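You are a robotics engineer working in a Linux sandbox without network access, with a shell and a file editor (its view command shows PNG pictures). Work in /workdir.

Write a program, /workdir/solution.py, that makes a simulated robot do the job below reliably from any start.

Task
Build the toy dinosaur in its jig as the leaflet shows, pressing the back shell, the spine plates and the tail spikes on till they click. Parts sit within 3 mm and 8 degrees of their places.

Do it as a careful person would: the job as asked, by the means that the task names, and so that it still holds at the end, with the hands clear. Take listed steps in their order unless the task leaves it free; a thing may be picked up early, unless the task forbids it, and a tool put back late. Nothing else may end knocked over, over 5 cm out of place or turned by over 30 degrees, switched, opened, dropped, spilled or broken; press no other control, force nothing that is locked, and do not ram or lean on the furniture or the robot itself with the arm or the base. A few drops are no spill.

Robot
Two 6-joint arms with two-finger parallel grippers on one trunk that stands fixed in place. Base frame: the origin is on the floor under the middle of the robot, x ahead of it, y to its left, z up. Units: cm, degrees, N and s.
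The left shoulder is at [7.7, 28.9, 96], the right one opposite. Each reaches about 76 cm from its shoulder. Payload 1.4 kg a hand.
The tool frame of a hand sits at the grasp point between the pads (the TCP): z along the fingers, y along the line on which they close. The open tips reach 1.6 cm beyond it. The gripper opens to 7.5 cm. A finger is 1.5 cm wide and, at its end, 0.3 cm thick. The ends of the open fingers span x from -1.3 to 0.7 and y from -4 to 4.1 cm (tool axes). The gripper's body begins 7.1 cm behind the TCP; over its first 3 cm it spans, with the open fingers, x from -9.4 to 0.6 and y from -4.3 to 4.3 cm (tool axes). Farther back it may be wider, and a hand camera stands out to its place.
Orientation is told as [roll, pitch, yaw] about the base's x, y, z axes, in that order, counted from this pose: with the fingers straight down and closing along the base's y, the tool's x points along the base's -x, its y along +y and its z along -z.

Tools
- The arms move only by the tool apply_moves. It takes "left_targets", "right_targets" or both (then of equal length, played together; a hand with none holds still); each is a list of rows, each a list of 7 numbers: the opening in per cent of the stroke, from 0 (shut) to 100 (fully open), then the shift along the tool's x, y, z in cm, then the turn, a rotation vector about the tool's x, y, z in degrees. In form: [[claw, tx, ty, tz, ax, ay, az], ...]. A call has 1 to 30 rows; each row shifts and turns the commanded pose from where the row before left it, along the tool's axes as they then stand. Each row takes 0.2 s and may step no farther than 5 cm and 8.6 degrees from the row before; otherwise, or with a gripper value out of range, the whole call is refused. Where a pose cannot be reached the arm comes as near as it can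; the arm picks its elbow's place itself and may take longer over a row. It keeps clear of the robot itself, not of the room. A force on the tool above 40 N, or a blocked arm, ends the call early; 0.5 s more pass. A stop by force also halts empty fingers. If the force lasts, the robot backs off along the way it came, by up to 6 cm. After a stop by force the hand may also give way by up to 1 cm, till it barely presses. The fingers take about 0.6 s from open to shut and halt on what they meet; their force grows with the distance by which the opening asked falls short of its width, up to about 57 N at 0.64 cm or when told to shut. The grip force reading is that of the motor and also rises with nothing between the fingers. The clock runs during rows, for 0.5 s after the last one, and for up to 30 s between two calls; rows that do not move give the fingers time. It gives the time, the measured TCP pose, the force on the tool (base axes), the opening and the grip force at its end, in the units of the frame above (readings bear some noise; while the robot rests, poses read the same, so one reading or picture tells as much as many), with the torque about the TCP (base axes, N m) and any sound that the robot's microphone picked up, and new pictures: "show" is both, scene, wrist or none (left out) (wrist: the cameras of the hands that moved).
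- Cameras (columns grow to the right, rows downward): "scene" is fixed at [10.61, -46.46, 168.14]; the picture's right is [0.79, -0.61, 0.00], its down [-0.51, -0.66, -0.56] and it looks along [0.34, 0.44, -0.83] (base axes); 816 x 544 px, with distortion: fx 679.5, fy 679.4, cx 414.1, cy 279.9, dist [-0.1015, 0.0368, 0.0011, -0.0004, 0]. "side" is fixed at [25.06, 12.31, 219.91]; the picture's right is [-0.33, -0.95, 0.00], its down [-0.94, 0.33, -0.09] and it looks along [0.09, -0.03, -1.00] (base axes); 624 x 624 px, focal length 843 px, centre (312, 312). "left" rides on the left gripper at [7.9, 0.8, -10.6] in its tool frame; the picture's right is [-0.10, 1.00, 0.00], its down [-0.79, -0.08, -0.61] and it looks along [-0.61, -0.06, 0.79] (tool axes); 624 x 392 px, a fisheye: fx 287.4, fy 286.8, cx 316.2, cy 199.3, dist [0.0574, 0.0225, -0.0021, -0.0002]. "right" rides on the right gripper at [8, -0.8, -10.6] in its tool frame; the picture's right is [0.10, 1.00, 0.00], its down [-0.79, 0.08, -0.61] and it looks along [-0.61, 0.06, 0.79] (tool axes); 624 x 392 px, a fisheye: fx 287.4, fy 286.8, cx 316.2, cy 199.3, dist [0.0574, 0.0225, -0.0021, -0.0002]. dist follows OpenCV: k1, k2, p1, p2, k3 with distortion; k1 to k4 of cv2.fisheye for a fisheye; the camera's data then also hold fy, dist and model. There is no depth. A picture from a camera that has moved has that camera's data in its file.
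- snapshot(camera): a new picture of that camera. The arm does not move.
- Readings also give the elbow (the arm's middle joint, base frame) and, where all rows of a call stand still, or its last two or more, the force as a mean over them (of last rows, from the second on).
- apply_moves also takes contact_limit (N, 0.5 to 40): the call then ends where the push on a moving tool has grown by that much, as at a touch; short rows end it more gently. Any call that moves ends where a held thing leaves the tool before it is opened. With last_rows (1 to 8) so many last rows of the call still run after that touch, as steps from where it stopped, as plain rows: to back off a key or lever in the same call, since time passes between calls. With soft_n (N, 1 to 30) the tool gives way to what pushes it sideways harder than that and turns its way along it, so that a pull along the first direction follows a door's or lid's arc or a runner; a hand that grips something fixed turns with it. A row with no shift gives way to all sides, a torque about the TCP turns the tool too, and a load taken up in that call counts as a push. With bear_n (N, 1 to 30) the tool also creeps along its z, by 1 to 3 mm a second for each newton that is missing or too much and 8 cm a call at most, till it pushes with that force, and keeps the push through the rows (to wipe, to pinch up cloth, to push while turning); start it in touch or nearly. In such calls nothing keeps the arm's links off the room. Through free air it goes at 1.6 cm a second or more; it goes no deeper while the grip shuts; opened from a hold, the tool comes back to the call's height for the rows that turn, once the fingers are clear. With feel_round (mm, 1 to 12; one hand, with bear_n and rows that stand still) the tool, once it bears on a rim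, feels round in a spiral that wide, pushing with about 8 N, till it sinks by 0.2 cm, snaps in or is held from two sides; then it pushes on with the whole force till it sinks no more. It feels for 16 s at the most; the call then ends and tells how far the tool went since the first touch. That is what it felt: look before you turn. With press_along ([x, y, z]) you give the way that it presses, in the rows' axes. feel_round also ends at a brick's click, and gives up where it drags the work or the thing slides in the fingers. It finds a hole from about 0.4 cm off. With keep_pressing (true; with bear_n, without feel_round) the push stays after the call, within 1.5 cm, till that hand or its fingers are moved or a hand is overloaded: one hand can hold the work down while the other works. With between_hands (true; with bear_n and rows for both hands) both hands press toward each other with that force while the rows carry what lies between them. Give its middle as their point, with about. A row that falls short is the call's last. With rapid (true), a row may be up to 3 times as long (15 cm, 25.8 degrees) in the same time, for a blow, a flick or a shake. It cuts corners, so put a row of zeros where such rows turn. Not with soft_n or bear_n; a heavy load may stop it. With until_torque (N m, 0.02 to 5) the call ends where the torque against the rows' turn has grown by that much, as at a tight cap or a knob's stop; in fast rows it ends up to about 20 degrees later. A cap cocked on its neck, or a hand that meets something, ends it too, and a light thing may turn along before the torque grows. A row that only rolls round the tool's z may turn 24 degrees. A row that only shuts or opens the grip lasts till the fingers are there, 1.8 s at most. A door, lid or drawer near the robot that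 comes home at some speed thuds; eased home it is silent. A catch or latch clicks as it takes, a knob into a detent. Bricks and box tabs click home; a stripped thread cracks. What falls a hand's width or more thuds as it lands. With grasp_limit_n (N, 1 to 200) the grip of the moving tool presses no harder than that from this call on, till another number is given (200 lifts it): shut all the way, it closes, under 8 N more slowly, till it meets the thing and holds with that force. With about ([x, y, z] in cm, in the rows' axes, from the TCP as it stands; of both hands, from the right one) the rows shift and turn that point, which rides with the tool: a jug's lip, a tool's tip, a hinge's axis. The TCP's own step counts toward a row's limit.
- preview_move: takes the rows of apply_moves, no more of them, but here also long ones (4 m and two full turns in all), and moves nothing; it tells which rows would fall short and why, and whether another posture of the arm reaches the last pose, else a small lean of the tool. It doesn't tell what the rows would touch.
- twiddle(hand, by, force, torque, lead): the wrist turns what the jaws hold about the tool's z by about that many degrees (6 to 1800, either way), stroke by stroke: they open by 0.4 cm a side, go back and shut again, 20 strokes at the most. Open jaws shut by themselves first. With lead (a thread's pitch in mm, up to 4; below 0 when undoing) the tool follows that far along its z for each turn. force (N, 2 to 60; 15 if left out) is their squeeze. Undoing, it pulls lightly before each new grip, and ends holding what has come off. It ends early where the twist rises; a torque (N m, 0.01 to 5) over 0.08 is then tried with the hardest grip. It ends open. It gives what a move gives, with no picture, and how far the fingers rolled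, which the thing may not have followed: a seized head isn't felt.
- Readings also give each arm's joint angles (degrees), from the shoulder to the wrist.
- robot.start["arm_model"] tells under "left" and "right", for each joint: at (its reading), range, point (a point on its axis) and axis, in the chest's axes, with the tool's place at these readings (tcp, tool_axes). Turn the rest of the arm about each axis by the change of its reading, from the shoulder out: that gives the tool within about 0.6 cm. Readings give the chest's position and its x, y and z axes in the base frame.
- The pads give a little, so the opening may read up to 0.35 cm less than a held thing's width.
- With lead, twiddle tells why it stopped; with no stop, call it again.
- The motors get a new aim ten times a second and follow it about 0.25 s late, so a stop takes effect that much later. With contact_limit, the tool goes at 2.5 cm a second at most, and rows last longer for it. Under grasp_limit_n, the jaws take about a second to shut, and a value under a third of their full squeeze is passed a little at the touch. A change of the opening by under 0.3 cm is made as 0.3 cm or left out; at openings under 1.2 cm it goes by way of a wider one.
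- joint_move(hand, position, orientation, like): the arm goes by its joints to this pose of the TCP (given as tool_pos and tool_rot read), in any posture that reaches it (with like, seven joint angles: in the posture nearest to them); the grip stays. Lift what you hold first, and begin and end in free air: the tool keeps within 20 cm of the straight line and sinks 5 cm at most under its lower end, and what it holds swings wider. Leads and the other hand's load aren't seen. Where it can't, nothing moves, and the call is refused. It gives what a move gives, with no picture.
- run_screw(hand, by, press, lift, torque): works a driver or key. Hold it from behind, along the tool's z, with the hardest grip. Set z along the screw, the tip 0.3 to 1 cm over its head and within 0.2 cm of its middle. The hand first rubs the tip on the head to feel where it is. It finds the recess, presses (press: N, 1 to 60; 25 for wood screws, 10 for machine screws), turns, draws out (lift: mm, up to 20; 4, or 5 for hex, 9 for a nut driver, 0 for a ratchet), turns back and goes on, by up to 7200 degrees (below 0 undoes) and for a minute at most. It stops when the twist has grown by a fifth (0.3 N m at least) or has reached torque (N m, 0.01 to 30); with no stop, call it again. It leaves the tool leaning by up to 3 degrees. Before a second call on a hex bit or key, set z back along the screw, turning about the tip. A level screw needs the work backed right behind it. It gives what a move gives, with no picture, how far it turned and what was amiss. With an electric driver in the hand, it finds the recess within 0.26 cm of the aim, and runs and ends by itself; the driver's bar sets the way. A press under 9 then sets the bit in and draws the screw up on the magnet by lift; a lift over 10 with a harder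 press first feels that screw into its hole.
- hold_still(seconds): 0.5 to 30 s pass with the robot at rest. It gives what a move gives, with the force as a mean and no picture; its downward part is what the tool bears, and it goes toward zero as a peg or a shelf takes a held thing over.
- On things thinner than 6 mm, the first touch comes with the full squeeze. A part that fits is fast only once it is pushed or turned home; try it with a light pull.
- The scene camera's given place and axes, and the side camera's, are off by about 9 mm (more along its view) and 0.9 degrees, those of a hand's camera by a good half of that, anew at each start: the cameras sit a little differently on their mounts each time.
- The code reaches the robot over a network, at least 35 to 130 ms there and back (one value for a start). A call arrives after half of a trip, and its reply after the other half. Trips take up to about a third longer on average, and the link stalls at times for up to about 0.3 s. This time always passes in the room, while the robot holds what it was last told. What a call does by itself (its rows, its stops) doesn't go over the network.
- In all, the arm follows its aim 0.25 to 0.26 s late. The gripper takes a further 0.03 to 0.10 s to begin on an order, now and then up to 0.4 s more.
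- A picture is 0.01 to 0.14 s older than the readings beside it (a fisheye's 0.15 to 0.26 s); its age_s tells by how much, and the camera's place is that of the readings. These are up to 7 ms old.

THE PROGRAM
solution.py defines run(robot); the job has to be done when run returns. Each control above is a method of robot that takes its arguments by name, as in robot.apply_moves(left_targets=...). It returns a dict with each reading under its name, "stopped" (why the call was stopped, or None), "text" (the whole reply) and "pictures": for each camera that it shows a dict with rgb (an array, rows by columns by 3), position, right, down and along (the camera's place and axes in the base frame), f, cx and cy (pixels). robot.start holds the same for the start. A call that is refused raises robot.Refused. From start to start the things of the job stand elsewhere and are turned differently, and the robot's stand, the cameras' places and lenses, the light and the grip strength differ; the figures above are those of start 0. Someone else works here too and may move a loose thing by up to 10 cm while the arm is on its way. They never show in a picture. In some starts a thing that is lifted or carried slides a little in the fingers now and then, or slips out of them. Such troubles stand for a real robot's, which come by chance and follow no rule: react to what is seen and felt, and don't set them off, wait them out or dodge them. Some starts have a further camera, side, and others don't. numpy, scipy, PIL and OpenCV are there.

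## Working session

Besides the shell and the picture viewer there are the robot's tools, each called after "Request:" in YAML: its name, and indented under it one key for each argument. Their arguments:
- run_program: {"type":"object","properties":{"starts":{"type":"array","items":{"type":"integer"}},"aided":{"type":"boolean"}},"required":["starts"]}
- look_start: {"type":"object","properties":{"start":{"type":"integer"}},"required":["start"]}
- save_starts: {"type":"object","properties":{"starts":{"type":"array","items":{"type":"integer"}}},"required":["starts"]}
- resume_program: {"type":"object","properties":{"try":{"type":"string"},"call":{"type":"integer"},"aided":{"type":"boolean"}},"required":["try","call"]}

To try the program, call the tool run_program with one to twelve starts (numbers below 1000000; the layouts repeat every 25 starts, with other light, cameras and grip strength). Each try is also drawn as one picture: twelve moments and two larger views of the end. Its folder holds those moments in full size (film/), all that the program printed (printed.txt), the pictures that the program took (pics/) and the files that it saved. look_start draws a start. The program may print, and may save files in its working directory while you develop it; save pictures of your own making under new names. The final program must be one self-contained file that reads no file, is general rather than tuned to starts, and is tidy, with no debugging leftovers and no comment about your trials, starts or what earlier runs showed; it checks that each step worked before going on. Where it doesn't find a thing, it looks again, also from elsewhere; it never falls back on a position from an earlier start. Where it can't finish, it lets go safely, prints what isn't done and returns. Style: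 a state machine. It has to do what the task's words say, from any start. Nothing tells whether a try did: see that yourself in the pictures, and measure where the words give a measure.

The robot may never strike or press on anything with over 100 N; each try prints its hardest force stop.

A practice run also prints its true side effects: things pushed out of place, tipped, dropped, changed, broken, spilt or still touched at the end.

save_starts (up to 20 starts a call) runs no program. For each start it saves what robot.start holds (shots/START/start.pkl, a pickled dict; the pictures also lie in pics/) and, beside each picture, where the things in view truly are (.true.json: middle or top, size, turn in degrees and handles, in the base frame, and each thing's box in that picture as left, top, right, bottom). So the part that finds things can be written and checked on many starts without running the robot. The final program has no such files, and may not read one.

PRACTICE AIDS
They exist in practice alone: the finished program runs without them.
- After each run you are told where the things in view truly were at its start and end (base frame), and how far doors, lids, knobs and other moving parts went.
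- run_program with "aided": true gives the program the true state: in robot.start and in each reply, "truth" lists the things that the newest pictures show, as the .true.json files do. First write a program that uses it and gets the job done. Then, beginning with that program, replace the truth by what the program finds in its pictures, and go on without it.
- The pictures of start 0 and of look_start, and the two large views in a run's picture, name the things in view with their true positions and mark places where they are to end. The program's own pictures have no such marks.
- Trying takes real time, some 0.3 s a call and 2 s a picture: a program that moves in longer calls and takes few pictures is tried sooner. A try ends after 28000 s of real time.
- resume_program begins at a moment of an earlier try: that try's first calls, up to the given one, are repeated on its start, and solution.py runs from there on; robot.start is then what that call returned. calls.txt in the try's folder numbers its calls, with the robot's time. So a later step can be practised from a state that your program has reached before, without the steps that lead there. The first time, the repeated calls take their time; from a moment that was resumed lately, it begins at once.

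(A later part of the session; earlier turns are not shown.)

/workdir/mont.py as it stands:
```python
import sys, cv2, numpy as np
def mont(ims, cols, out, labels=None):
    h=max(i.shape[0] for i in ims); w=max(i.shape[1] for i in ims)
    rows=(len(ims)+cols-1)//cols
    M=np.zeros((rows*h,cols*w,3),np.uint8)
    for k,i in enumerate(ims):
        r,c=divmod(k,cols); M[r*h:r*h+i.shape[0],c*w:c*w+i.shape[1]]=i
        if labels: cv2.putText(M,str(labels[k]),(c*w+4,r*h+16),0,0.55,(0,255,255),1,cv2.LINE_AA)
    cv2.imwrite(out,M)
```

View /workdir/v/a.png

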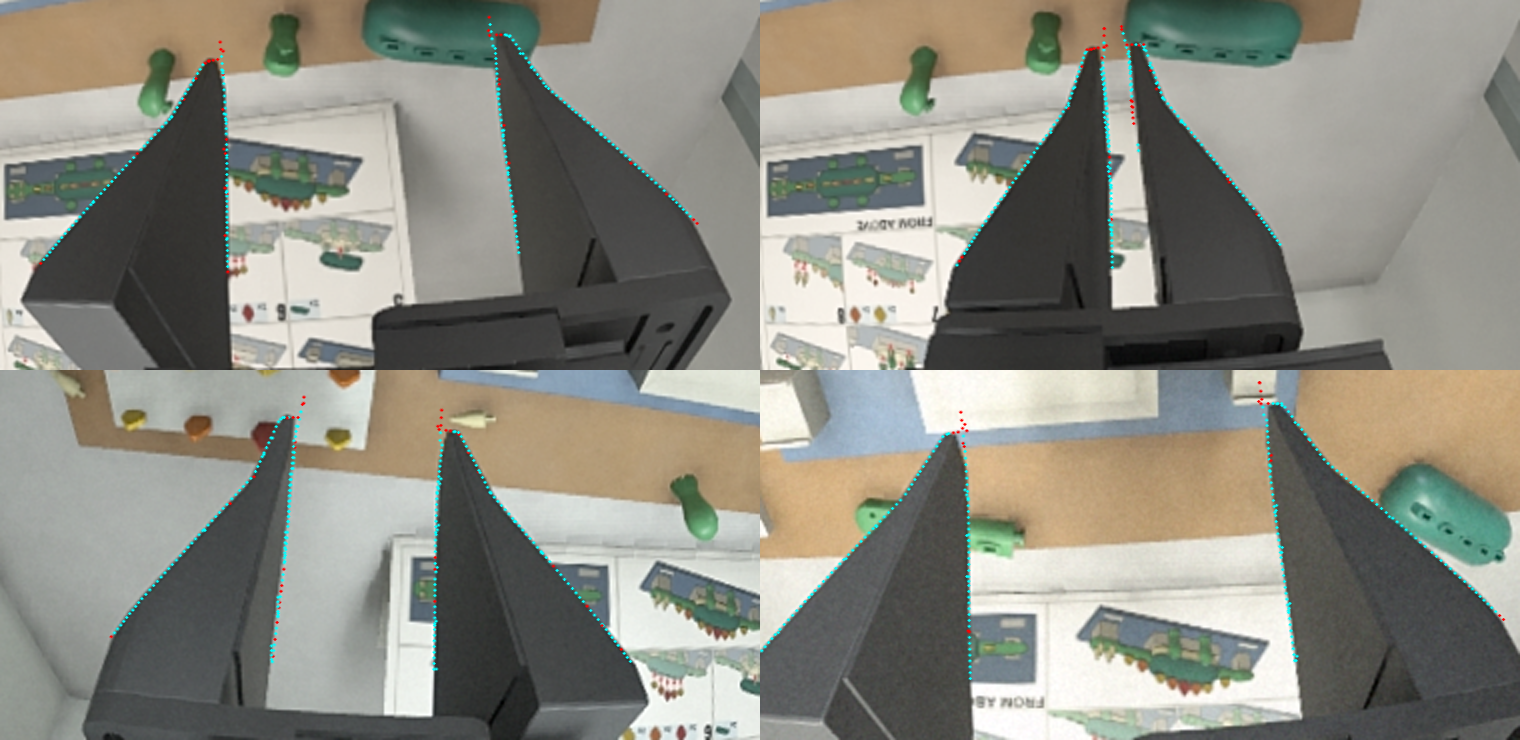

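```bash
cd /workdir && ls && wc -l src/*.py dev/*.py *.py
```

```text
base0.py
cam.py
dev
ex_common.py
kin0.py
lay.py
mkex.sh
mont.py
pics
runs
shots
solution.py
src
start0
und.py
v
vw.py
  176 src/a_geometry.py
   25 src/b0_paints.py
  209 src/c_fitting.py
   72 dev/ba.py
   27 dev/lib.py
   57 dev/m_finger.py
   27 dev/m_static.py
   27 base0.py
   15 cam.py
   36 ex_common.py
   39 kin0.py
   15 lay.py
    9 mont.py
  112 solution.py
   24 und.py
    8 vw.py
  878 total
```

```bash
cd /workdir && cat src/a_geometry.py src/b0_paints.py src/c_fitting.py
```

```text
"""Builds the toy dinosaur in its jig.

Units are cm, degrees, N and s; poses are 4 x 4 matrices. The "world" frame is
the base frame, pinned to the jig and its table as they are first seen.
"""
import itertools

import cv2
import numpy as np
from scipy import ndimage
from scipy.spatial import ConvexHull


# ---------------------------------------------------------------- geometry

X, Y, Z = np.eye(3)


def unit(v):
    v = np.asarray(v, float)
    return v / np.maximum(np.linalg.norm(v, axis=-1, keepdims=True), 1e-12)


def length(v):
    return float(np.linalg.norm(v))


def rotation(vector):
    """The matrix of a rotation vector given in degrees."""
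    return cv2.Rodrigues(np.radians(np.asarray(vector, float)))[0]


def rotation_vector(rot):
    """The rotation vector of a matrix, in degrees."""
    axis = np.array([rot[2, 1] - rot[1, 2], rot[0, 2] - rot[2, 0], rot[1, 0] - rot[0, 1]]) / 2
    sine, cosine = length(axis), (np.trace(rot) - 1) / 2
    if sine < 1e-4 and cosine < 0:
        return np.degrees(cv2.Rodrigues(np.ascontiguousarray(rot))[0].ravel())
    return axis * np.degrees(np.arctan2(sine, cosine)) / max(sine, 1e-12)


def pose(position=(0, 0, 0), rot=None):
    out = np.eye(4)
    out[:3, 3] = position
    if rot is not None:
        out[:3, :3] = rot
    return out


def turned(vector):
    return pose(rot=rotation(vector))


def inverse(frame):
    return pose(-frame[:3, :3].T @ frame[:3, 3], frame[:3, :3].T)


def carry(frame, points):
    return np.asarray(points, float) @ frame[:3, :3].T + frame[:3, 3]


def shifted(frame, shift):
    return pose(frame[:3, 3] + shift, frame[:3, :3])


def twisted(frame, twist, pivot):
    """The frame shifted by twist[:3] and turned by twist[3:] about a world point."""
    rot = rotation(twist[3:])
    return pose(pivot + twist[:3] + rot @ (frame[:3, 3] - pivot), rot @ frame[:3, :3])


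def twist_between(start, end, point=(0, 0, 0)):
    """Shift of a point riding on the frame, and turn, from start to end in world axes."""
    return np.r_[carry(end, point) - carry(start, point),
                 rotation_vector(end[:3, :3] @ start[:3, :3].T)]


def blend(start, end, share):
    return twisted(start, twist_between(start, end) * share, start[:3, 3])


def angle_between(a, b):
    return float(np.degrees(np.arccos(np.clip(unit(a) @ unit(b), -1, 1))))


def heading(vector):
    return float(np.degrees(np.arctan2(vector[1], vector[0])))


def stiffness(shift, turn, axes=None):
    """The weight matrix of a pose known to these spreads (cm, degrees) along given axes."""
    spread = np.r_[np.broadcast_to(shift, 3), np.broadcast_to(turn, 3)]
    basis = np.kron(np.eye(2), np.eye(3) if axes is None else axes)
    return basis @ np.diag(spread ** -2.0) @ basis.T


class Shape:
    """A union of painted convex pieces. Rims are outlines of faces that border on a hollow."""

    def __init__(self, pieces, rims=()):
        vertices, planes, edges, sides, paints = [], [], [], [], []
        for points, paint in pieces:
            hull = ConvexHull(points)
            first = sum(map(len, vertices))
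            face, corner = np.nonzero(hull.neighbors > np.arange(len(hull.simplices))[:, None])
            normals = hull.equations[np.c_[face, hull.neighbors[face, corner]], :3]
            bent = (normals[:, 0] * normals[:, 1]).sum(1) < 1 - 1e-9
            ends = hull.simplices[face[:, None], (corner[:, None] + [1, 2]) % 3]
            edges.append(ends[bent] + first)
            sides.append(normals[bent])
            paints.append(np.full(bent.sum(), paint))
            planes.append(np.unique(hull.equations.round(6), axis=0))
            vertices.append(np.asarray(points, float))
        self.paints = np.array([paint for _, paint in pieces])
        self.centres = np.array([(v.min(0) + v.max(0)) / 2 for v in vertices])
        self.radii = np.array([np.linalg.norm(v - c, axis=1).max()
                               for v, c in zip(vertices, self.centres)])
        most = max(map(len, planes))
        self.planes = np.array([np.resize(p, (most, 4)) for p in planes], np.float32)
        self.corners = np.vstack(vertices)
        self.centre = (self.corners.min(0) + self.corners.max(0)) / 2
        self.radius = np.linalg.norm(self.corners - self.centre, axis=1).max()
        solid_edges = sum(map(len, edges))
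        for line, normal in rims:
            line = np.asarray(line, float)
            index = np.arange(len(line) - 1) + sum(map(len, vertices))
            away = unit(np.cross(np.diff(line, axis=0), normal))
            edges.append(np.c_[index, index + 1])
            sides.append(np.stack([np.broadcast_to(normal, away.shape), away], 1))
            paints.append(np.full(len(index), pieces[0][1]))
            vertices.append(line)
        self.vertices, self.edges = np.vstack(vertices), np.vstack(edges)
        self.sides, self.edge_paints = np.vstack(sides), np.concatenate(paints)
        self.is_rim = np.arange(len(self.edges)) >= solid_edges

    def first_hit(self, eye, rays):
        """Distance to, and paint of, what each unit ray from the eye meets first."""
        depth, paint = np.full(len(rays), np.inf), np.full(len(rays), -1)
        to_centre = self.centres - eye
        ahead = rays @ to_centre.T
        spare = (to_centre ** 2).sum(1) - self.radii ** 2
        ray, piece = np.nonzero((spare < 0) | (ahead > 0) & (ahead ** 2 > spare))
        if len(ray):
            height = (self.planes[..., :3] @ eye + self.planes[..., 3]).astype(np.float32)[piece]
            slope = (self.planes[piece, :, :3] @ rays[ray, :, None].astype(np.float32))[..., 0]
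            cross = -height / np.where(slope == 0, 1e-9, slope)
            enter = np.where(slope < 0, cross, -np.inf).max(1)
            leave = np.where(slope >= 0, cross, np.inf).min(1)
            hit = np.nonzero((enter < leave) & (enter > 0))[0]
            hit = hit[np.argsort(-enter[hit])]
            depth[ray[hit]], paint[ray[hit]] = enter[hit], self.paints[piece[hit]]
        return depth, paint

    def clearance(self, points, limit):
        """A lower bound of each point's distance from the shape, cut off at the limit."""
        out = np.full(len(points), float(limit))
        apart = ((points[:, None] - self.centres) ** 2).sum(2)
        point, piece = np.nonzero(apart < (self.radii + limit) ** 2)
        if len(point):
            planes = self.planes[piece]
            height = (planes[..., :3] @ points[point, :, None].astype(np.float32))[..., 0]
            np.minimum.at(out, point, (height + planes[..., 3]).max(1))
        return out


class Body:
    """A shape at a pose. Fitting moves it about its pivot, held by its prior."""

    def __init__(self, shape, frame, name=""):
        self.shape, self.pose, self.name = shape, frame, name
        self.pivot = shape.centre
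        self.prior = None

    @property
    def centre(self):
        return carry(self.pose, self.shape.centre)


# ---------------------------------------------------------------- colours

MAT, BLUE, WHITE, GREEN, TEAL, CREAM, YELLOW, ORANGE, RED, DARK, GREY = range(11)
# Per paint: log(red / green), log(blue / green), and how far a sample may stray from that hue.
PAINTS = np.array([(0.23, -0.30, 0.09), (-0.20, 0.22, 0.10), (0.01, -0.06, 0.09), (-0.62, -0.58, 0.16),
                   (-0.68, -0.14, 0.16), (0.02, -0.28, 0.09), (0.14, -1.10, 0.16), (0.52, -0.75, 0.18),
                   (0.95, 0.0, 0.22), (0.0, 0.0, 0.15), (0.0, 0.0, 0.09)])
LENS_CIRCLE = 345
EDGE_SWELL = 0.3


def chroma(rgb):
    logs = np.log(np.maximum(rgb, 0) + 10.0)
    return logs[..., ::2] - logs[..., 1:2]


def paint_match(rgb, paint, balance):
    """How well colours suit a paint, from 0 to 1, whatever their brightness."""
    seen, hue, width = chroma(rgb) - balance, PAINTS[paint, :2], PAINTS[paint, 2]
    share = (seen * hue).sum(-1) / np.maximum((hue ** 2).sum(-1), 1e-6)
    nearest = np.clip(share, 0.7, 1.5)[..., None] * hue
    match = np.exp(-0.5 * ((seen - nearest) ** 2).sum(-1) / width ** 2)
    return np.where(paint == DARK, match * np.clip((135 - rgb.mean(-1)) / 40, 0, 1), match)


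# ---------------------------------------------------------------- pictures and fitting

class View:
    """One picture of a hand camera, with the camera's pose in the world."""

    def __init__(self, picture, frame, balance=(0.0, 0.0)):
        self.image = picture["rgb"].astype(np.float32)
        self.focal = np.array([picture["f"], picture.get("fy", picture["f"])])
        self.middle = np.array([picture["cx"], picture["cy"]])
        self.bend = np.r_[picture["dist"][3::-1], 1.0]
        self.size = np.array(self.image.shape[1::-1])
        self.pose, self.balance = frame, np.asarray(balance)
        self.pivot = np.array([0.0, 0.0, 13.0])
        self.prior = None
        self.blockers = []

    @property
    def eye(self):
        return self.pose[:3, 3]

    def project(self, points):
        local = (points - self.eye) @ self.pose[:3, :3]
        across = np.maximum(np.hypot(local[..., 0], local[..., 1]), 1e-9)
        angle = np.minimum(np.arctan2(across, local[..., 2]), 1.5)
        scale = angle * np.polyval(self.bend, angle ** 2) / across
        return local[..., :2] * scale[..., None] * self.focal + self.middle

    def rays(self, pixels):
        flat = (np.asarray(pixels, float) - self.middle) / self.focal
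        radius = np.maximum(np.linalg.norm(flat, axis=-1, keepdims=True), 1e-9)
        angle = radius
        for _ in range(8):
            angle = radius / np.polyval(self.bend, angle ** 2)
        return np.concatenate([flat / radius * np.sin(angle), np.cos(angle)], -1) @ self.pose[:3, :3].T

    def on_level(self, pixels, height):
        rays = self.rays(pixels)
        return self.eye + rays * ((height - self.eye[2]) / np.minimum(rays[..., 2:], -1e-3))

    def contains(self, pixels, margin=4):
        inside = ((pixels > margin) & (pixels < self.size - 1 - margin)).all(-1)
        return inside & (np.linalg.norm(pixels - self.size / 2, axis=-1) < LENS_CIRCLE - margin)

    def sample(self, pixels):
        pixels = pixels.astype(np.float32)
        return cv2.remap(self.image, pixels[..., 0], pixels[..., 1], cv2.INTER_LINEAR,
                         borderMode=cv2.BORDER_REPLICATE)


def first_hit(bodies, eye, rays):
    """Distance, paint and index of the body that each ray meets first."""
    depth, paint, which = np.full(len(rays), np.inf), np.full(len(rays), -1), np.full(len(rays), -1)
    for index, body in enumerate(bodies):
        to_centre = body.centre - eye
        ahead, spare = rays @ to_centre, to_centre @ to_centre - body.shape.radius ** 2
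        near = np.nonzero((spare < 0) | (ahead > 0) & (ahead ** 2 > spare))[0]
        if len(near):
            met, colour = body.shape.first_hit(carry(inverse(body.pose), eye), rays[near] @ body.pose[:3, :3])
            first = met < depth[near]
            near = near[first]
            depth[near], paint[near], which[near] = met[first], colour[first], index
    return depth, paint, which


class Outline:
    """The points of a body's contour that a view should show, and the edges found near them."""

    def __init__(self, view, body, scene, most=400):
        self.view, self.body, shape = view, body, body.shape
        eye = carry(inverse(body.pose), view.eye)
        start, end = shape.vertices[shape.edges[:, 0]], shape.vertices[shape.edges[:, 1]]
        facing = ((eye - start)[:, None] * shape.sides).sum(2) > 0
        edge = np.nonzero(np.where(shape.is_rim, facing[:, 0], facing[:, 0] != facing[:, 1]))[0]
        start, end = start[edge], end[edge]
        spans = np.cumsum(np.linalg.norm(unit(start - eye) - unit(end - eye), axis=1)) * view.focal[0]
        self.spacing = max(1.5, spans[-1] / (3 * most))
        marks = np.arange(self.spacing / 2, spans[-1], self.spacing)
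        slot = np.searchsorted(spans, marks)
        share = 1 - (spans[slot] - marks) / np.diff(spans, prepend=0)[slot]
        edge, along = edge[slot], (end - start)[slot]
        points = start[slot] + along * share[:, None]
        rim = shape.is_rim[edge]
        outward = unit(np.cross(along, points - eye))
        hint = np.where(rim[:, None], shape.sides[edge, 1], shape.sides[edge].sum(1))
        outward *= np.sign((outward * hint).sum(1))[:, None]
        outward = outward @ body.pose[:3, :3].T

        world = carry(body.pose, points)
        keep = np.nonzero(view.contains(view.project(world)))[0]
        keep = keep[self._visible(world[keep], outward[keep], rim[keep], shape.edge_paints[edge[keep]], scene)]
        if len(keep) > most:
            self.spacing *= len(keep) / most
            keep = keep[np.linspace(0, len(keep) - 1, most).astype(int)]
        self.points, self.edge, self.share, self.rim = points[keep], edge[keep], share[keep], rim[keep]
        self.paint = shape.edge_paints[self.edge]
        self.pixels = view.project(world[keep])
        tangent = unit(view.project(world[keep] + 0.01 * unit(along[keep]) @ body.pose[:3, :3].T) - self.pixels)
        normals = tangent[:, ::-1] * [1, -1]
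        push = view.project(world[keep] + 0.01 * outward[keep]) - self.pixels
        self.normals = normals * np.sign((normals * push).sum(1))[:, None]
        self.swell = 0.0
        self.support = np.zeros(len(keep))

    def __len__(self):
        return len(self.points)

    def _visible(self, world, outward, rim, paint, scene):
        eye = self.view.eye
        distance = np.linalg.norm(world - eye, axis=1)
        pixel = distance / self.view.focal[0]
        step = outward * (np.where(rim, 0.8, 1.6) * pixel)[:, None]
        bodies = [self.body] + [b for b in [*scene, *self.view.blockers] if b is not self.body]
        hits = first_hit(bodies, eye, unit(np.vstack([world - step, world + step]) - eye))
        (near, far), (own_paint, other_paint), (owner, other) = (h.reshape(2, -1) for h in hits)
        slack = 0.12 + 6 * pixel
        clear = (owner == 0) & (own_paint == paint) & (far > distance - slack)
        return clear & np.where(rim, (near > distance - slack) & (other == 0) & (other_paint == paint),
                                (other_paint != paint) & (near > distance - 3 * slack))

    def search(self, reach):
        """Finds the likeliest edges within reach (pixels) along each normal."""
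        step = 0.5 if reach <= 8 else 1.0
        gap = int(round(2 / step))
        offsets = np.arange(-reach - 3, reach + 3.01, step)
        line = self.pixels[:, None] + offsets[:, None] * self.normals[:, None]
        side = (self.normals[:, ::-1] * [1, -1])[:, None]
        profile = sum(self.view.sample(line + k * side) for k in (-1, 0, 1)) / 3
        slope = ndimage.gaussian_filter1d(profile, 0.8 / step, axis=1, order=1) / step
        inner, outer = np.roll(profile, gap, 1), np.roll(profile, -gap, 1)
        grey = slope.mean(2)
        strength = np.sqrt(0.5 * grey ** 2 + 2 * ((slope - grey[..., None]) ** 2).sum(2))
        contrast = strength / ((inner + outer).mean(2) / 2 + 25)
        match = paint_match(profile, self.paint[:, None], self.view.balance)
        within, beyond = np.roll(match, gap, 1), np.roll(match, -gap, 1)
        score = contrast ** 2 / (contrast ** 2 + 0.03 ** 2) * np.where(
            self.rim[:, None], within * (grey < 0), within * (1 - 0.8 * beyond))
        before, after = np.roll(strength, 1, 1), np.roll(strength, -1, 1)
        score *= (strength > before) & (strength >= after) & (np.abs(offsets) <= reach)
        score *= self.view.contains(line, 1)
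        best = np.argsort(-score, axis=1)[:, :3]
        refined = offsets + step * np.clip((after - before) / np.maximum(
            4 * strength - 2 * (before + after), 1e-6), -0.5, 0.5)
        self.found = np.take_along_axis(refined, best, 1)
        self.scores = np.take_along_axis(score, best, 1)

    def equations(self, spread):
        """World points, their pixel gradients, the misses and the weights at this spread."""
        view, world = self.view, carry(self.body.pose, self.points)
        pixels = view.project(world + 1e-3 * np.vstack([np.zeros(3), np.eye(3)])[:, None])
        across = ((pixels - self.pixels) * self.normals).sum(2)
        gradient = (across[1:] - across[0]).T * 1e3
        misses = self.found - (across[0] + self.swell * ~self.rim)[:, None]
        odds = self.scores * np.exp(-0.5 * (misses / spread) ** 2)
        self.support = odds.max(1)
        total = odds.sum(1) + 1e-12
        weight = total / (total + 0.15) * min(self.spacing, 8) / 8 / (0.45 * spread) ** 2
        return world, gradient, (odds * misses).sum(1) / total, weight


def adjust(outlines, free, spread):
    """One Gauss-Newton step on the free views and bodies. Returns their joint weight matrix."""
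    size = 6 * len(free)
    normal, rhs = np.eye(size + len(outlines)) * 1e-6, np.zeros(size + len(outlines))
    slots = {id(item): 6 * k for k, item in enumerate(free)}
    for k, outline in enumerate(outlines):
        world, gradient, miss, weight = outline.equations(spread)
        columns, blocks = [size + k], [~outline.rim[:, None]]
        for item, sign in ((outline.body, 1), (outline.view, -1)):
            if id(item) in slots:
                lever = np.radians(np.cross(world - carry(item.pose, item.pivot), gradient))
                columns += range(slots[id(item)], slots[id(item)] + 6)
                blocks += [sign * gradient, sign * lever]
        jacobian = np.hstack(blocks)
        normal[np.ix_(columns, columns)] += jacobian.T @ (jacobian * weight[:, None])
        rhs[columns] += jacobian.T @ (miss * weight)
        normal[size + k, size + k] += EDGE_SWELL ** -2
        rhs[size + k] -= outline.swell * EDGE_SWELL ** -2
    for k, item in enumerate(free):
        expected, weights = item.prior
        normal[6 * k:6 * k + 6, 6 * k:6 * k + 6] += weights
        rhs[6 * k:6 * k + 6] += weights @ twist_between(item.pose, expected, item.pivot)
    step = np.linalg.solve(normal, rhs)
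    for k, item in enumerate(free):
        item.pose = twisted(item.pose, step[6 * k:6 * k + 6], carry(item.pose, item.pivot))
    for k, outline in enumerate(outlines):
        outline.swell += step[size + k]
    return normal


def fit(pairs, free, scene, reaches=(10, 4), most=400):
    """Moves the free views and bodies till each (view, body) pair's contour lies on the edges."""
    for reach in reaches:
        outlines = [o for o in (Outline(view, body, scene, most) for view, body in pairs) if len(o)]
        for outline in outlines:
            outline.search(reach)
        for spread in np.geomspace(0.6 * reach, max(0.8, 0.12 * reach), 6):
            normal = adjust(outlines, free, spread)
    covariance = np.linalg.inv(normal)
    for k, item in enumerate(free):
        item.covariance = covariance[6 * k:6 * k + 6, 6 * k:6 * k + 6]
    return outlines


def support(outlines, body=None):
    """The share of the expected contour that the pictures bear out."""
    chosen = [o for o in outlines if body is None or o.body is body]
    return sum(o.support.sum() * o.spacing for o in chosen) / max(sum(len(o) * o.spacing for o in chosen), 20)
```

```bash
cd /workdir && cat dev/lib.py dev/ba.py dev/m_finger.py
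```

```text
import sys,glob,pickle,os,json,time
sys.path.insert(0,'/workdir')
os.environ.setdefault('OMP_NUM_THREADS','1'); os.environ.setdefault('OPENBLAS_NUM_THREADS','1')
for _f in sorted(glob.glob('/workdir/src/*.py')): exec(compile(open(_f).read(),_f,'exec'))
from mont import mont
np.set_printoptions(precision=3,suppress=True,linewidth=170)
def campose(p):
    u,_,v=np.linalg.svd(np.array([p['right'],p['down'],p['along']]).T); return pose(p['position'],u@v)
def greyworld(rgb):
    c=chroma(rgb[::3,::3].astype(float)).reshape(-1,2); b=rgb[::3,::3].mean(2).ravel()
    c=c[(b>90)&(b<235)]; m=np.zeros(2)
    for r in (.2,.12,.07,.05):
        k=np.linalg.norm(c-m,axis=1)<r
        if k.sum()>50: m=np.median(c[k],0)
    return m
def draw(view,outlines,scale=3,box=None,found=False,gamma=.8):
    if box is None:
        P=np.vstack([view.project(carry(o.body.pose,o.points)) for o in outlines]); box=np.r_[P.min(0)-8,P.max(0)+8]
    x0,y0,x1,y1=np.clip(box,0,[624,392,624,392]).astype(int)
    im=(255*(view.image[y0:y1,x0:x1,::-1]/255)**gamma).astype(np.uint8)
    if scale>20: scale=scale/max(im.shape[:2])
    im=cv2.resize(im,None,fx=scale,fy=scale,interpolation=cv2.INTER_CUBIC)
    for o in outlines:
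        for p,s in zip(view.project(carry(o.body.pose,o.points)),o.support):
            q=((p-[x0,y0]+.5)*scale-.5)*16
            cv2.circle(im,(int(q[0]),int(q[1])),14,(255,255,0) if s>.3 else (0,0,255),-1,cv2.LINE_AA,4)
    return im
from lib import *
def bundle(groups,P,build,keys,rounds,prior=None,verbose=True,most=500):
    """groups: list of dict(views, bodies{name:Body}, free(list of bodies)); build(P)->{name:Shape}"""
    P0=dict(P) if prior is None else prior
    for reach,spread in rounds:
        S=build(P); dV={}
        for k in keys:
            Q=dict(P);Q[k]+=1e-3; S2=build(Q,True)
            dV[k]={n:(S2[n]-S[n].vertices)*1e3 for n in S2 if np.abs(S2[n]-S[n].vertices).max()>0}
        free=[];outl=[]
        for g in groups:
            for b in g['bodies']:
                if b.name in S: b.shape=S[b.name]
            free+=[v for v in g['views'] if not hasattr(v,'rig') and not hasattr(v,'fixed')]+g['free']
            for v in g['views']:
                for b in g['bodies']:
                    if getattr(b,'hide',0): continue
                    o=Outline(v,b,g['bodies'],most)
                    if len(o): o.search(reach); outl.append(o)
        nk=len(keys); slots={id(f):nk+6*i for i,f in enumerate(free)}; n=nk+6*len(free)
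        for o in outl:
            e=o.body.shape.edges[o.edge]; o.dk=[i for i,k in enumerate(keys) if o.body.name in dV[k]]
            o.dP=np.array([dV[keys[i]][o.body.name][e[:,0]]*(1-o.share[:,None])+dV[keys[i]][o.body.name][e[:,1]]*o.share[:,None] for i in o.dk]).reshape(-1,len(o),3)
        for sp in np.geomspace(max(spread,reach*.5),spread,4):
            H=np.eye(n)*1e-6;r=np.zeros(n);rs=[]
            for o in outl:
                w,g,m,wt=o.equations(sp); cols=list(o.dk); bl=[np.einsum('knj,nj->nk',o.dP,g@o.body.pose[:3,:3])]
                for it,sg in ((o.body,1),(getattr(o.view,'rig',o.view),-1)):
                    if id(it) in slots:
                        cols+=range(slots[id(it)],slots[id(it)]+6); bl+=[sg*g,sg*np.radians(np.cross(w-carry(it.pose,it.pivot),g))]
                J=np.hstack(bl); H[np.ix_(cols,cols)]+=J.T@(J*wt[:,None]); r[cols]+=J.T@(m*wt); rs.append(m[o.support>.2])
            for i,k in enumerate(keys): H[i,i]+=1/.25**2; r[i]+=(P0[k]-P[k])/.25**2
            for f in free:
                s=slots[id(f)]; H[s:s+6,s:s+6]+=f.prior[1]; r[s:s+6]+=f.prior[1]@twist_between(f.pose,f.prior[0],f.pivot)
            d=np.linalg.solve(H,r)
            for i,k in enumerate(keys): P[k]+=d[i]
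            for o in outl: o.points=o.points+np.einsum('k,knj->nj',d[o.dk],o.dP)
            for f in free: s=slots[id(f)]; f.pose=twisted(f.pose,d[s:s+6],carry(f.pose,f.pivot))
            for o in outl:
                if hasattr(o.view,'rig'): o.view.pose=o.view.rig.pose
        if verbose: print('reach',reach,'rms %.3f'%np.sqrt(np.mean(np.concatenate(rs)**2)),'support %.3f'%support(outl),flush=True)
    sd=np.sqrt(np.diag(np.linalg.inv(H)))[:nk]
    if verbose: print(', '.join('%s %.3f%s'%(k,P[k],'' if s<.02 else '(%.2f)'%s) for k,s in zip(keys,sd)))
    return outl
def box(x0,x1,y0,y1,z0,z1): return np.array(list(itertools.product((x0,x1),(y0,y1),(z0,z1))),float)
def mk(d,vonly):
    if vonly: return {n:np.vstack([np.asarray(p,float) for p,_ in a[0]]+[np.asarray(l,float) for l,_ in (a[1] if len(a)>1 else [])]) for n,a in d.items()}
    return {n:Shape(*a) for n,a in d.items()}
def circle(c,r,n=12):
    a=-np.linspace(0,2*np.pi,n+1); return np.c_[c[0]+r*np.cos(a),c[1]+r*np.sin(a),a*0+c[2]]
def coarse(view,bodies,scene,R=40):
    O=[o for o in (Outline(view,b,scene,150) for b in bodies) if len(o)]
    for o in O: o.search(R)
    N=np.vstack([o.normals for o in O]);F=np.vstack([o.found for o in O]);S=np.vstack([o.scores*o.spacing for o in O])
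    g=np.array(list(itertools.product(np.arange(-R,R+1,2.),repeat=2)))
    sc=(S*np.exp(-.5*((F-(g@N.T)[...,None])/4)**2)).max(2).sum(1); du=g[sc.argmax()]
    c=np.vstack([o.pixels for o in O]).mean(0); a,b=view.rays(c+du),view.rays(c)
    view.pose=twisted(view.pose,np.r_[0,0,0,np.degrees(np.cross(a,b))],view.eye)
def load(pat):
    out=[]
    for f in sorted(glob.glob('/workdir/runs/'+pat)):
        p,r=pickle.load(open(f,'rb')); v=View(p,campose(p),greyworld(p['rgb'])); v.name=f.split('/')[-1][:-4]; v.r=r; v.read=v.pose.copy()
        v.side=min(('left','right'),key=lambda s:abs(length(v.eye-r[s+'_tool_pos'])-13.3))
        v.prior=(v.pose.copy(),stiffness(1.5,4)); out.append(v)
    for s in ('left','right'):
        b=[v.balance for v in out if v.side==s]
        for v in out:
            if v.side==s: v.balance=np.median(b,0)
    return out

def toolpose(r,side):
    a=r[side+'_tool_rot']; return pose(r[side+'_tool_pos'],rotation(Z*a[2])@rotation(Y*a[1])@rotation(X*a[0])@np.diag([-1.,1,-1]))
from ba import *
ZS=[1.6,1.45,.8,0,-1.1,-2,-3,-4,-4.6,-6]
P={}
for i,(xb,t) in enumerate(zip([-.3,-.6,-1.2,-1.9,-2.7,-3.3,-3.9,-4.9,-5.8,-9.3],[.2,.28,.4,.53,.75,1.15,1.6,2.05,2.35,2.45])):
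    P[f'b{i}']=xb
P.update(f0=.45,f1=.55,f8=.55,z4=-1.1,z8=-4.6,z9=-6,t0=.2,t1=.29,t4=.75,t8=2.35,t9=2.45,i1=.01,i4=.05,i9=.15,j1=.01,j4=.05,j9=.15,dy=0,dx=0,dz=0)
def rings_of(P):
    z4,z8=P['z4'],P['z8']
    zs=[1.6,1.45,1.45+(z4-1.45)/3,1.45+(z4-1.45)*2/3,z4,z4+(z8-z4)/4,z4+(z8-z4)/2,z4+(z8-z4)*.75,z8,P['z9']]
    def f(z,ks,vs): return np.interp(-z,[-zs[k] for k in ks],[P[v] for v in vs])
    rings=[]
    for i,z in enumerate(zs):
        xf=f(z,(0,1,9),('f0','f1','f8')); t=f(z,(0,1,4,8,9),('t0','t1','t4','t8','t9'))
        rings.append(np.array([(xf,f(z,(1,4,9),('i1','i4','i9')),z),(xf,t,z),(P[f'b{i}'],t,z),(P[f'b{i}'],f(z,(1,4,9),('j1','j4','j9')),z)]))
    return rings
def build(P,vonly=False):
    rings=rings_of(P)
    pcs=[np.vstack(rings[i:i+2]) for i in range(9)]
    return mk(dict(fa=([(p,DARK) for p in pcs],),fb=([(p*[1,-1,1]+[P['dx'],P['dy'],P['dz']],DARK) for p in pcs],)),vonly)
PALM=Shape([(box(-9.4,.6,-4.4,4.4,-10,-6.9),DARK),(box(-9,.8,-6.4,6.4,-7,-5.8),DARK)])
def fingers(S,w,T=np.eye(4)):
    b=Body(PALM,T,'palm'); b.hide=1
    return [Body(S['fa'],T@pose((0,w/2,0)),'fa'),Body(S['fb'],T@pose((0,-w/2,0)),'fb'),b]
if __name__=='__main__':
    S=build(P); G=[]
    for side in ('left','right'):
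        V=load(f'007_start11/x*own{side}.pkl')[:6]
        for v in V:
            v.pose=inverse(toolpose(v.r,side))@v.pose; v.prior=(v.pose.copy(),stiffness(.3,.4))
            if v is not V[0]: v.rig=V[0]; v.pose=V[0].pose
            G.append(dict(views=[v],bodies=fingers(S,v.r[side+'_width']),free=[]))
    # start pictures of all layouts
    SV=[]
    for s in range(25):
        d=pickle.load(open(f'../shots/{s}/start.pkl','rb'))
        for side in ('left','right'):
            p=d['pictures'][side]; v=View(p,inverse(toolpose(d,side))@campose(p),greyworld(p['rgb'])); v.prior=(v.pose.copy(),stiffness(.3,.35)); SV.append(v)
            G.append(dict(views=[v],bodies=fingers(S,d[side+'_width']),free=[]))
    for g in G:
        v=g['views'][0]
        if not hasattr(v,'rig'): fit([(v,b) for b in g['bodies'][:2]],[v],g['bodies'],(20,10))
        else: v.pose=v.rig.pose
    GV=load('007_start11/x*grip.pkl'); ML=G[0]['views'][0].pose
    for v in GV:
        v.pose=inverse(toolpose(v.r,'right'))@v.pose; v.balance=G[0]['views'][0].balance
        v.blockers=fingers(S,7.49,v.pose@inverse(ML)); B=fingers(S,4.49)
        coarse(v,B[:2],B,40); v.prior=(v.pose.copy(),stiffness(1.5,4))
        for k in range(2):
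            v.blockers=fingers(S,7.49,v.pose@inverse(ML)); fit([(v,b) for b in B[:2]],[v],B,(14,8))
        v.blockers=fingers(S,7.49,v.pose@inverse(ML))
        G.append(dict(views=[v],bodies=B,free=[]))
    O=bundle(G,P,build,list(P),[(8,2),(6,1.5),(6,1.2),(4,.8),(4,.8),(4,.8)],most=200)
    E=np.array([twist_between(v.prior[0],v.pose) for v in SV]); print(E.mean(0),E.std(0),np.abs(E).max(0))
    print([twist_between(g['views'][0].prior[0],g['views'][0].pose) for g in (G[0],G[6])])
    V=[g['views'][0] for g in G]
    mont([draw(v,[o for o in O if o.view is v],2,(140,145,520,330)) for v in (V[0],V[4],V[8],V[20])],2,'../v/a.png')
    pickle.dump((P,V[0].pose,V[6].pose),open('finger1.pkl','wb'))
```

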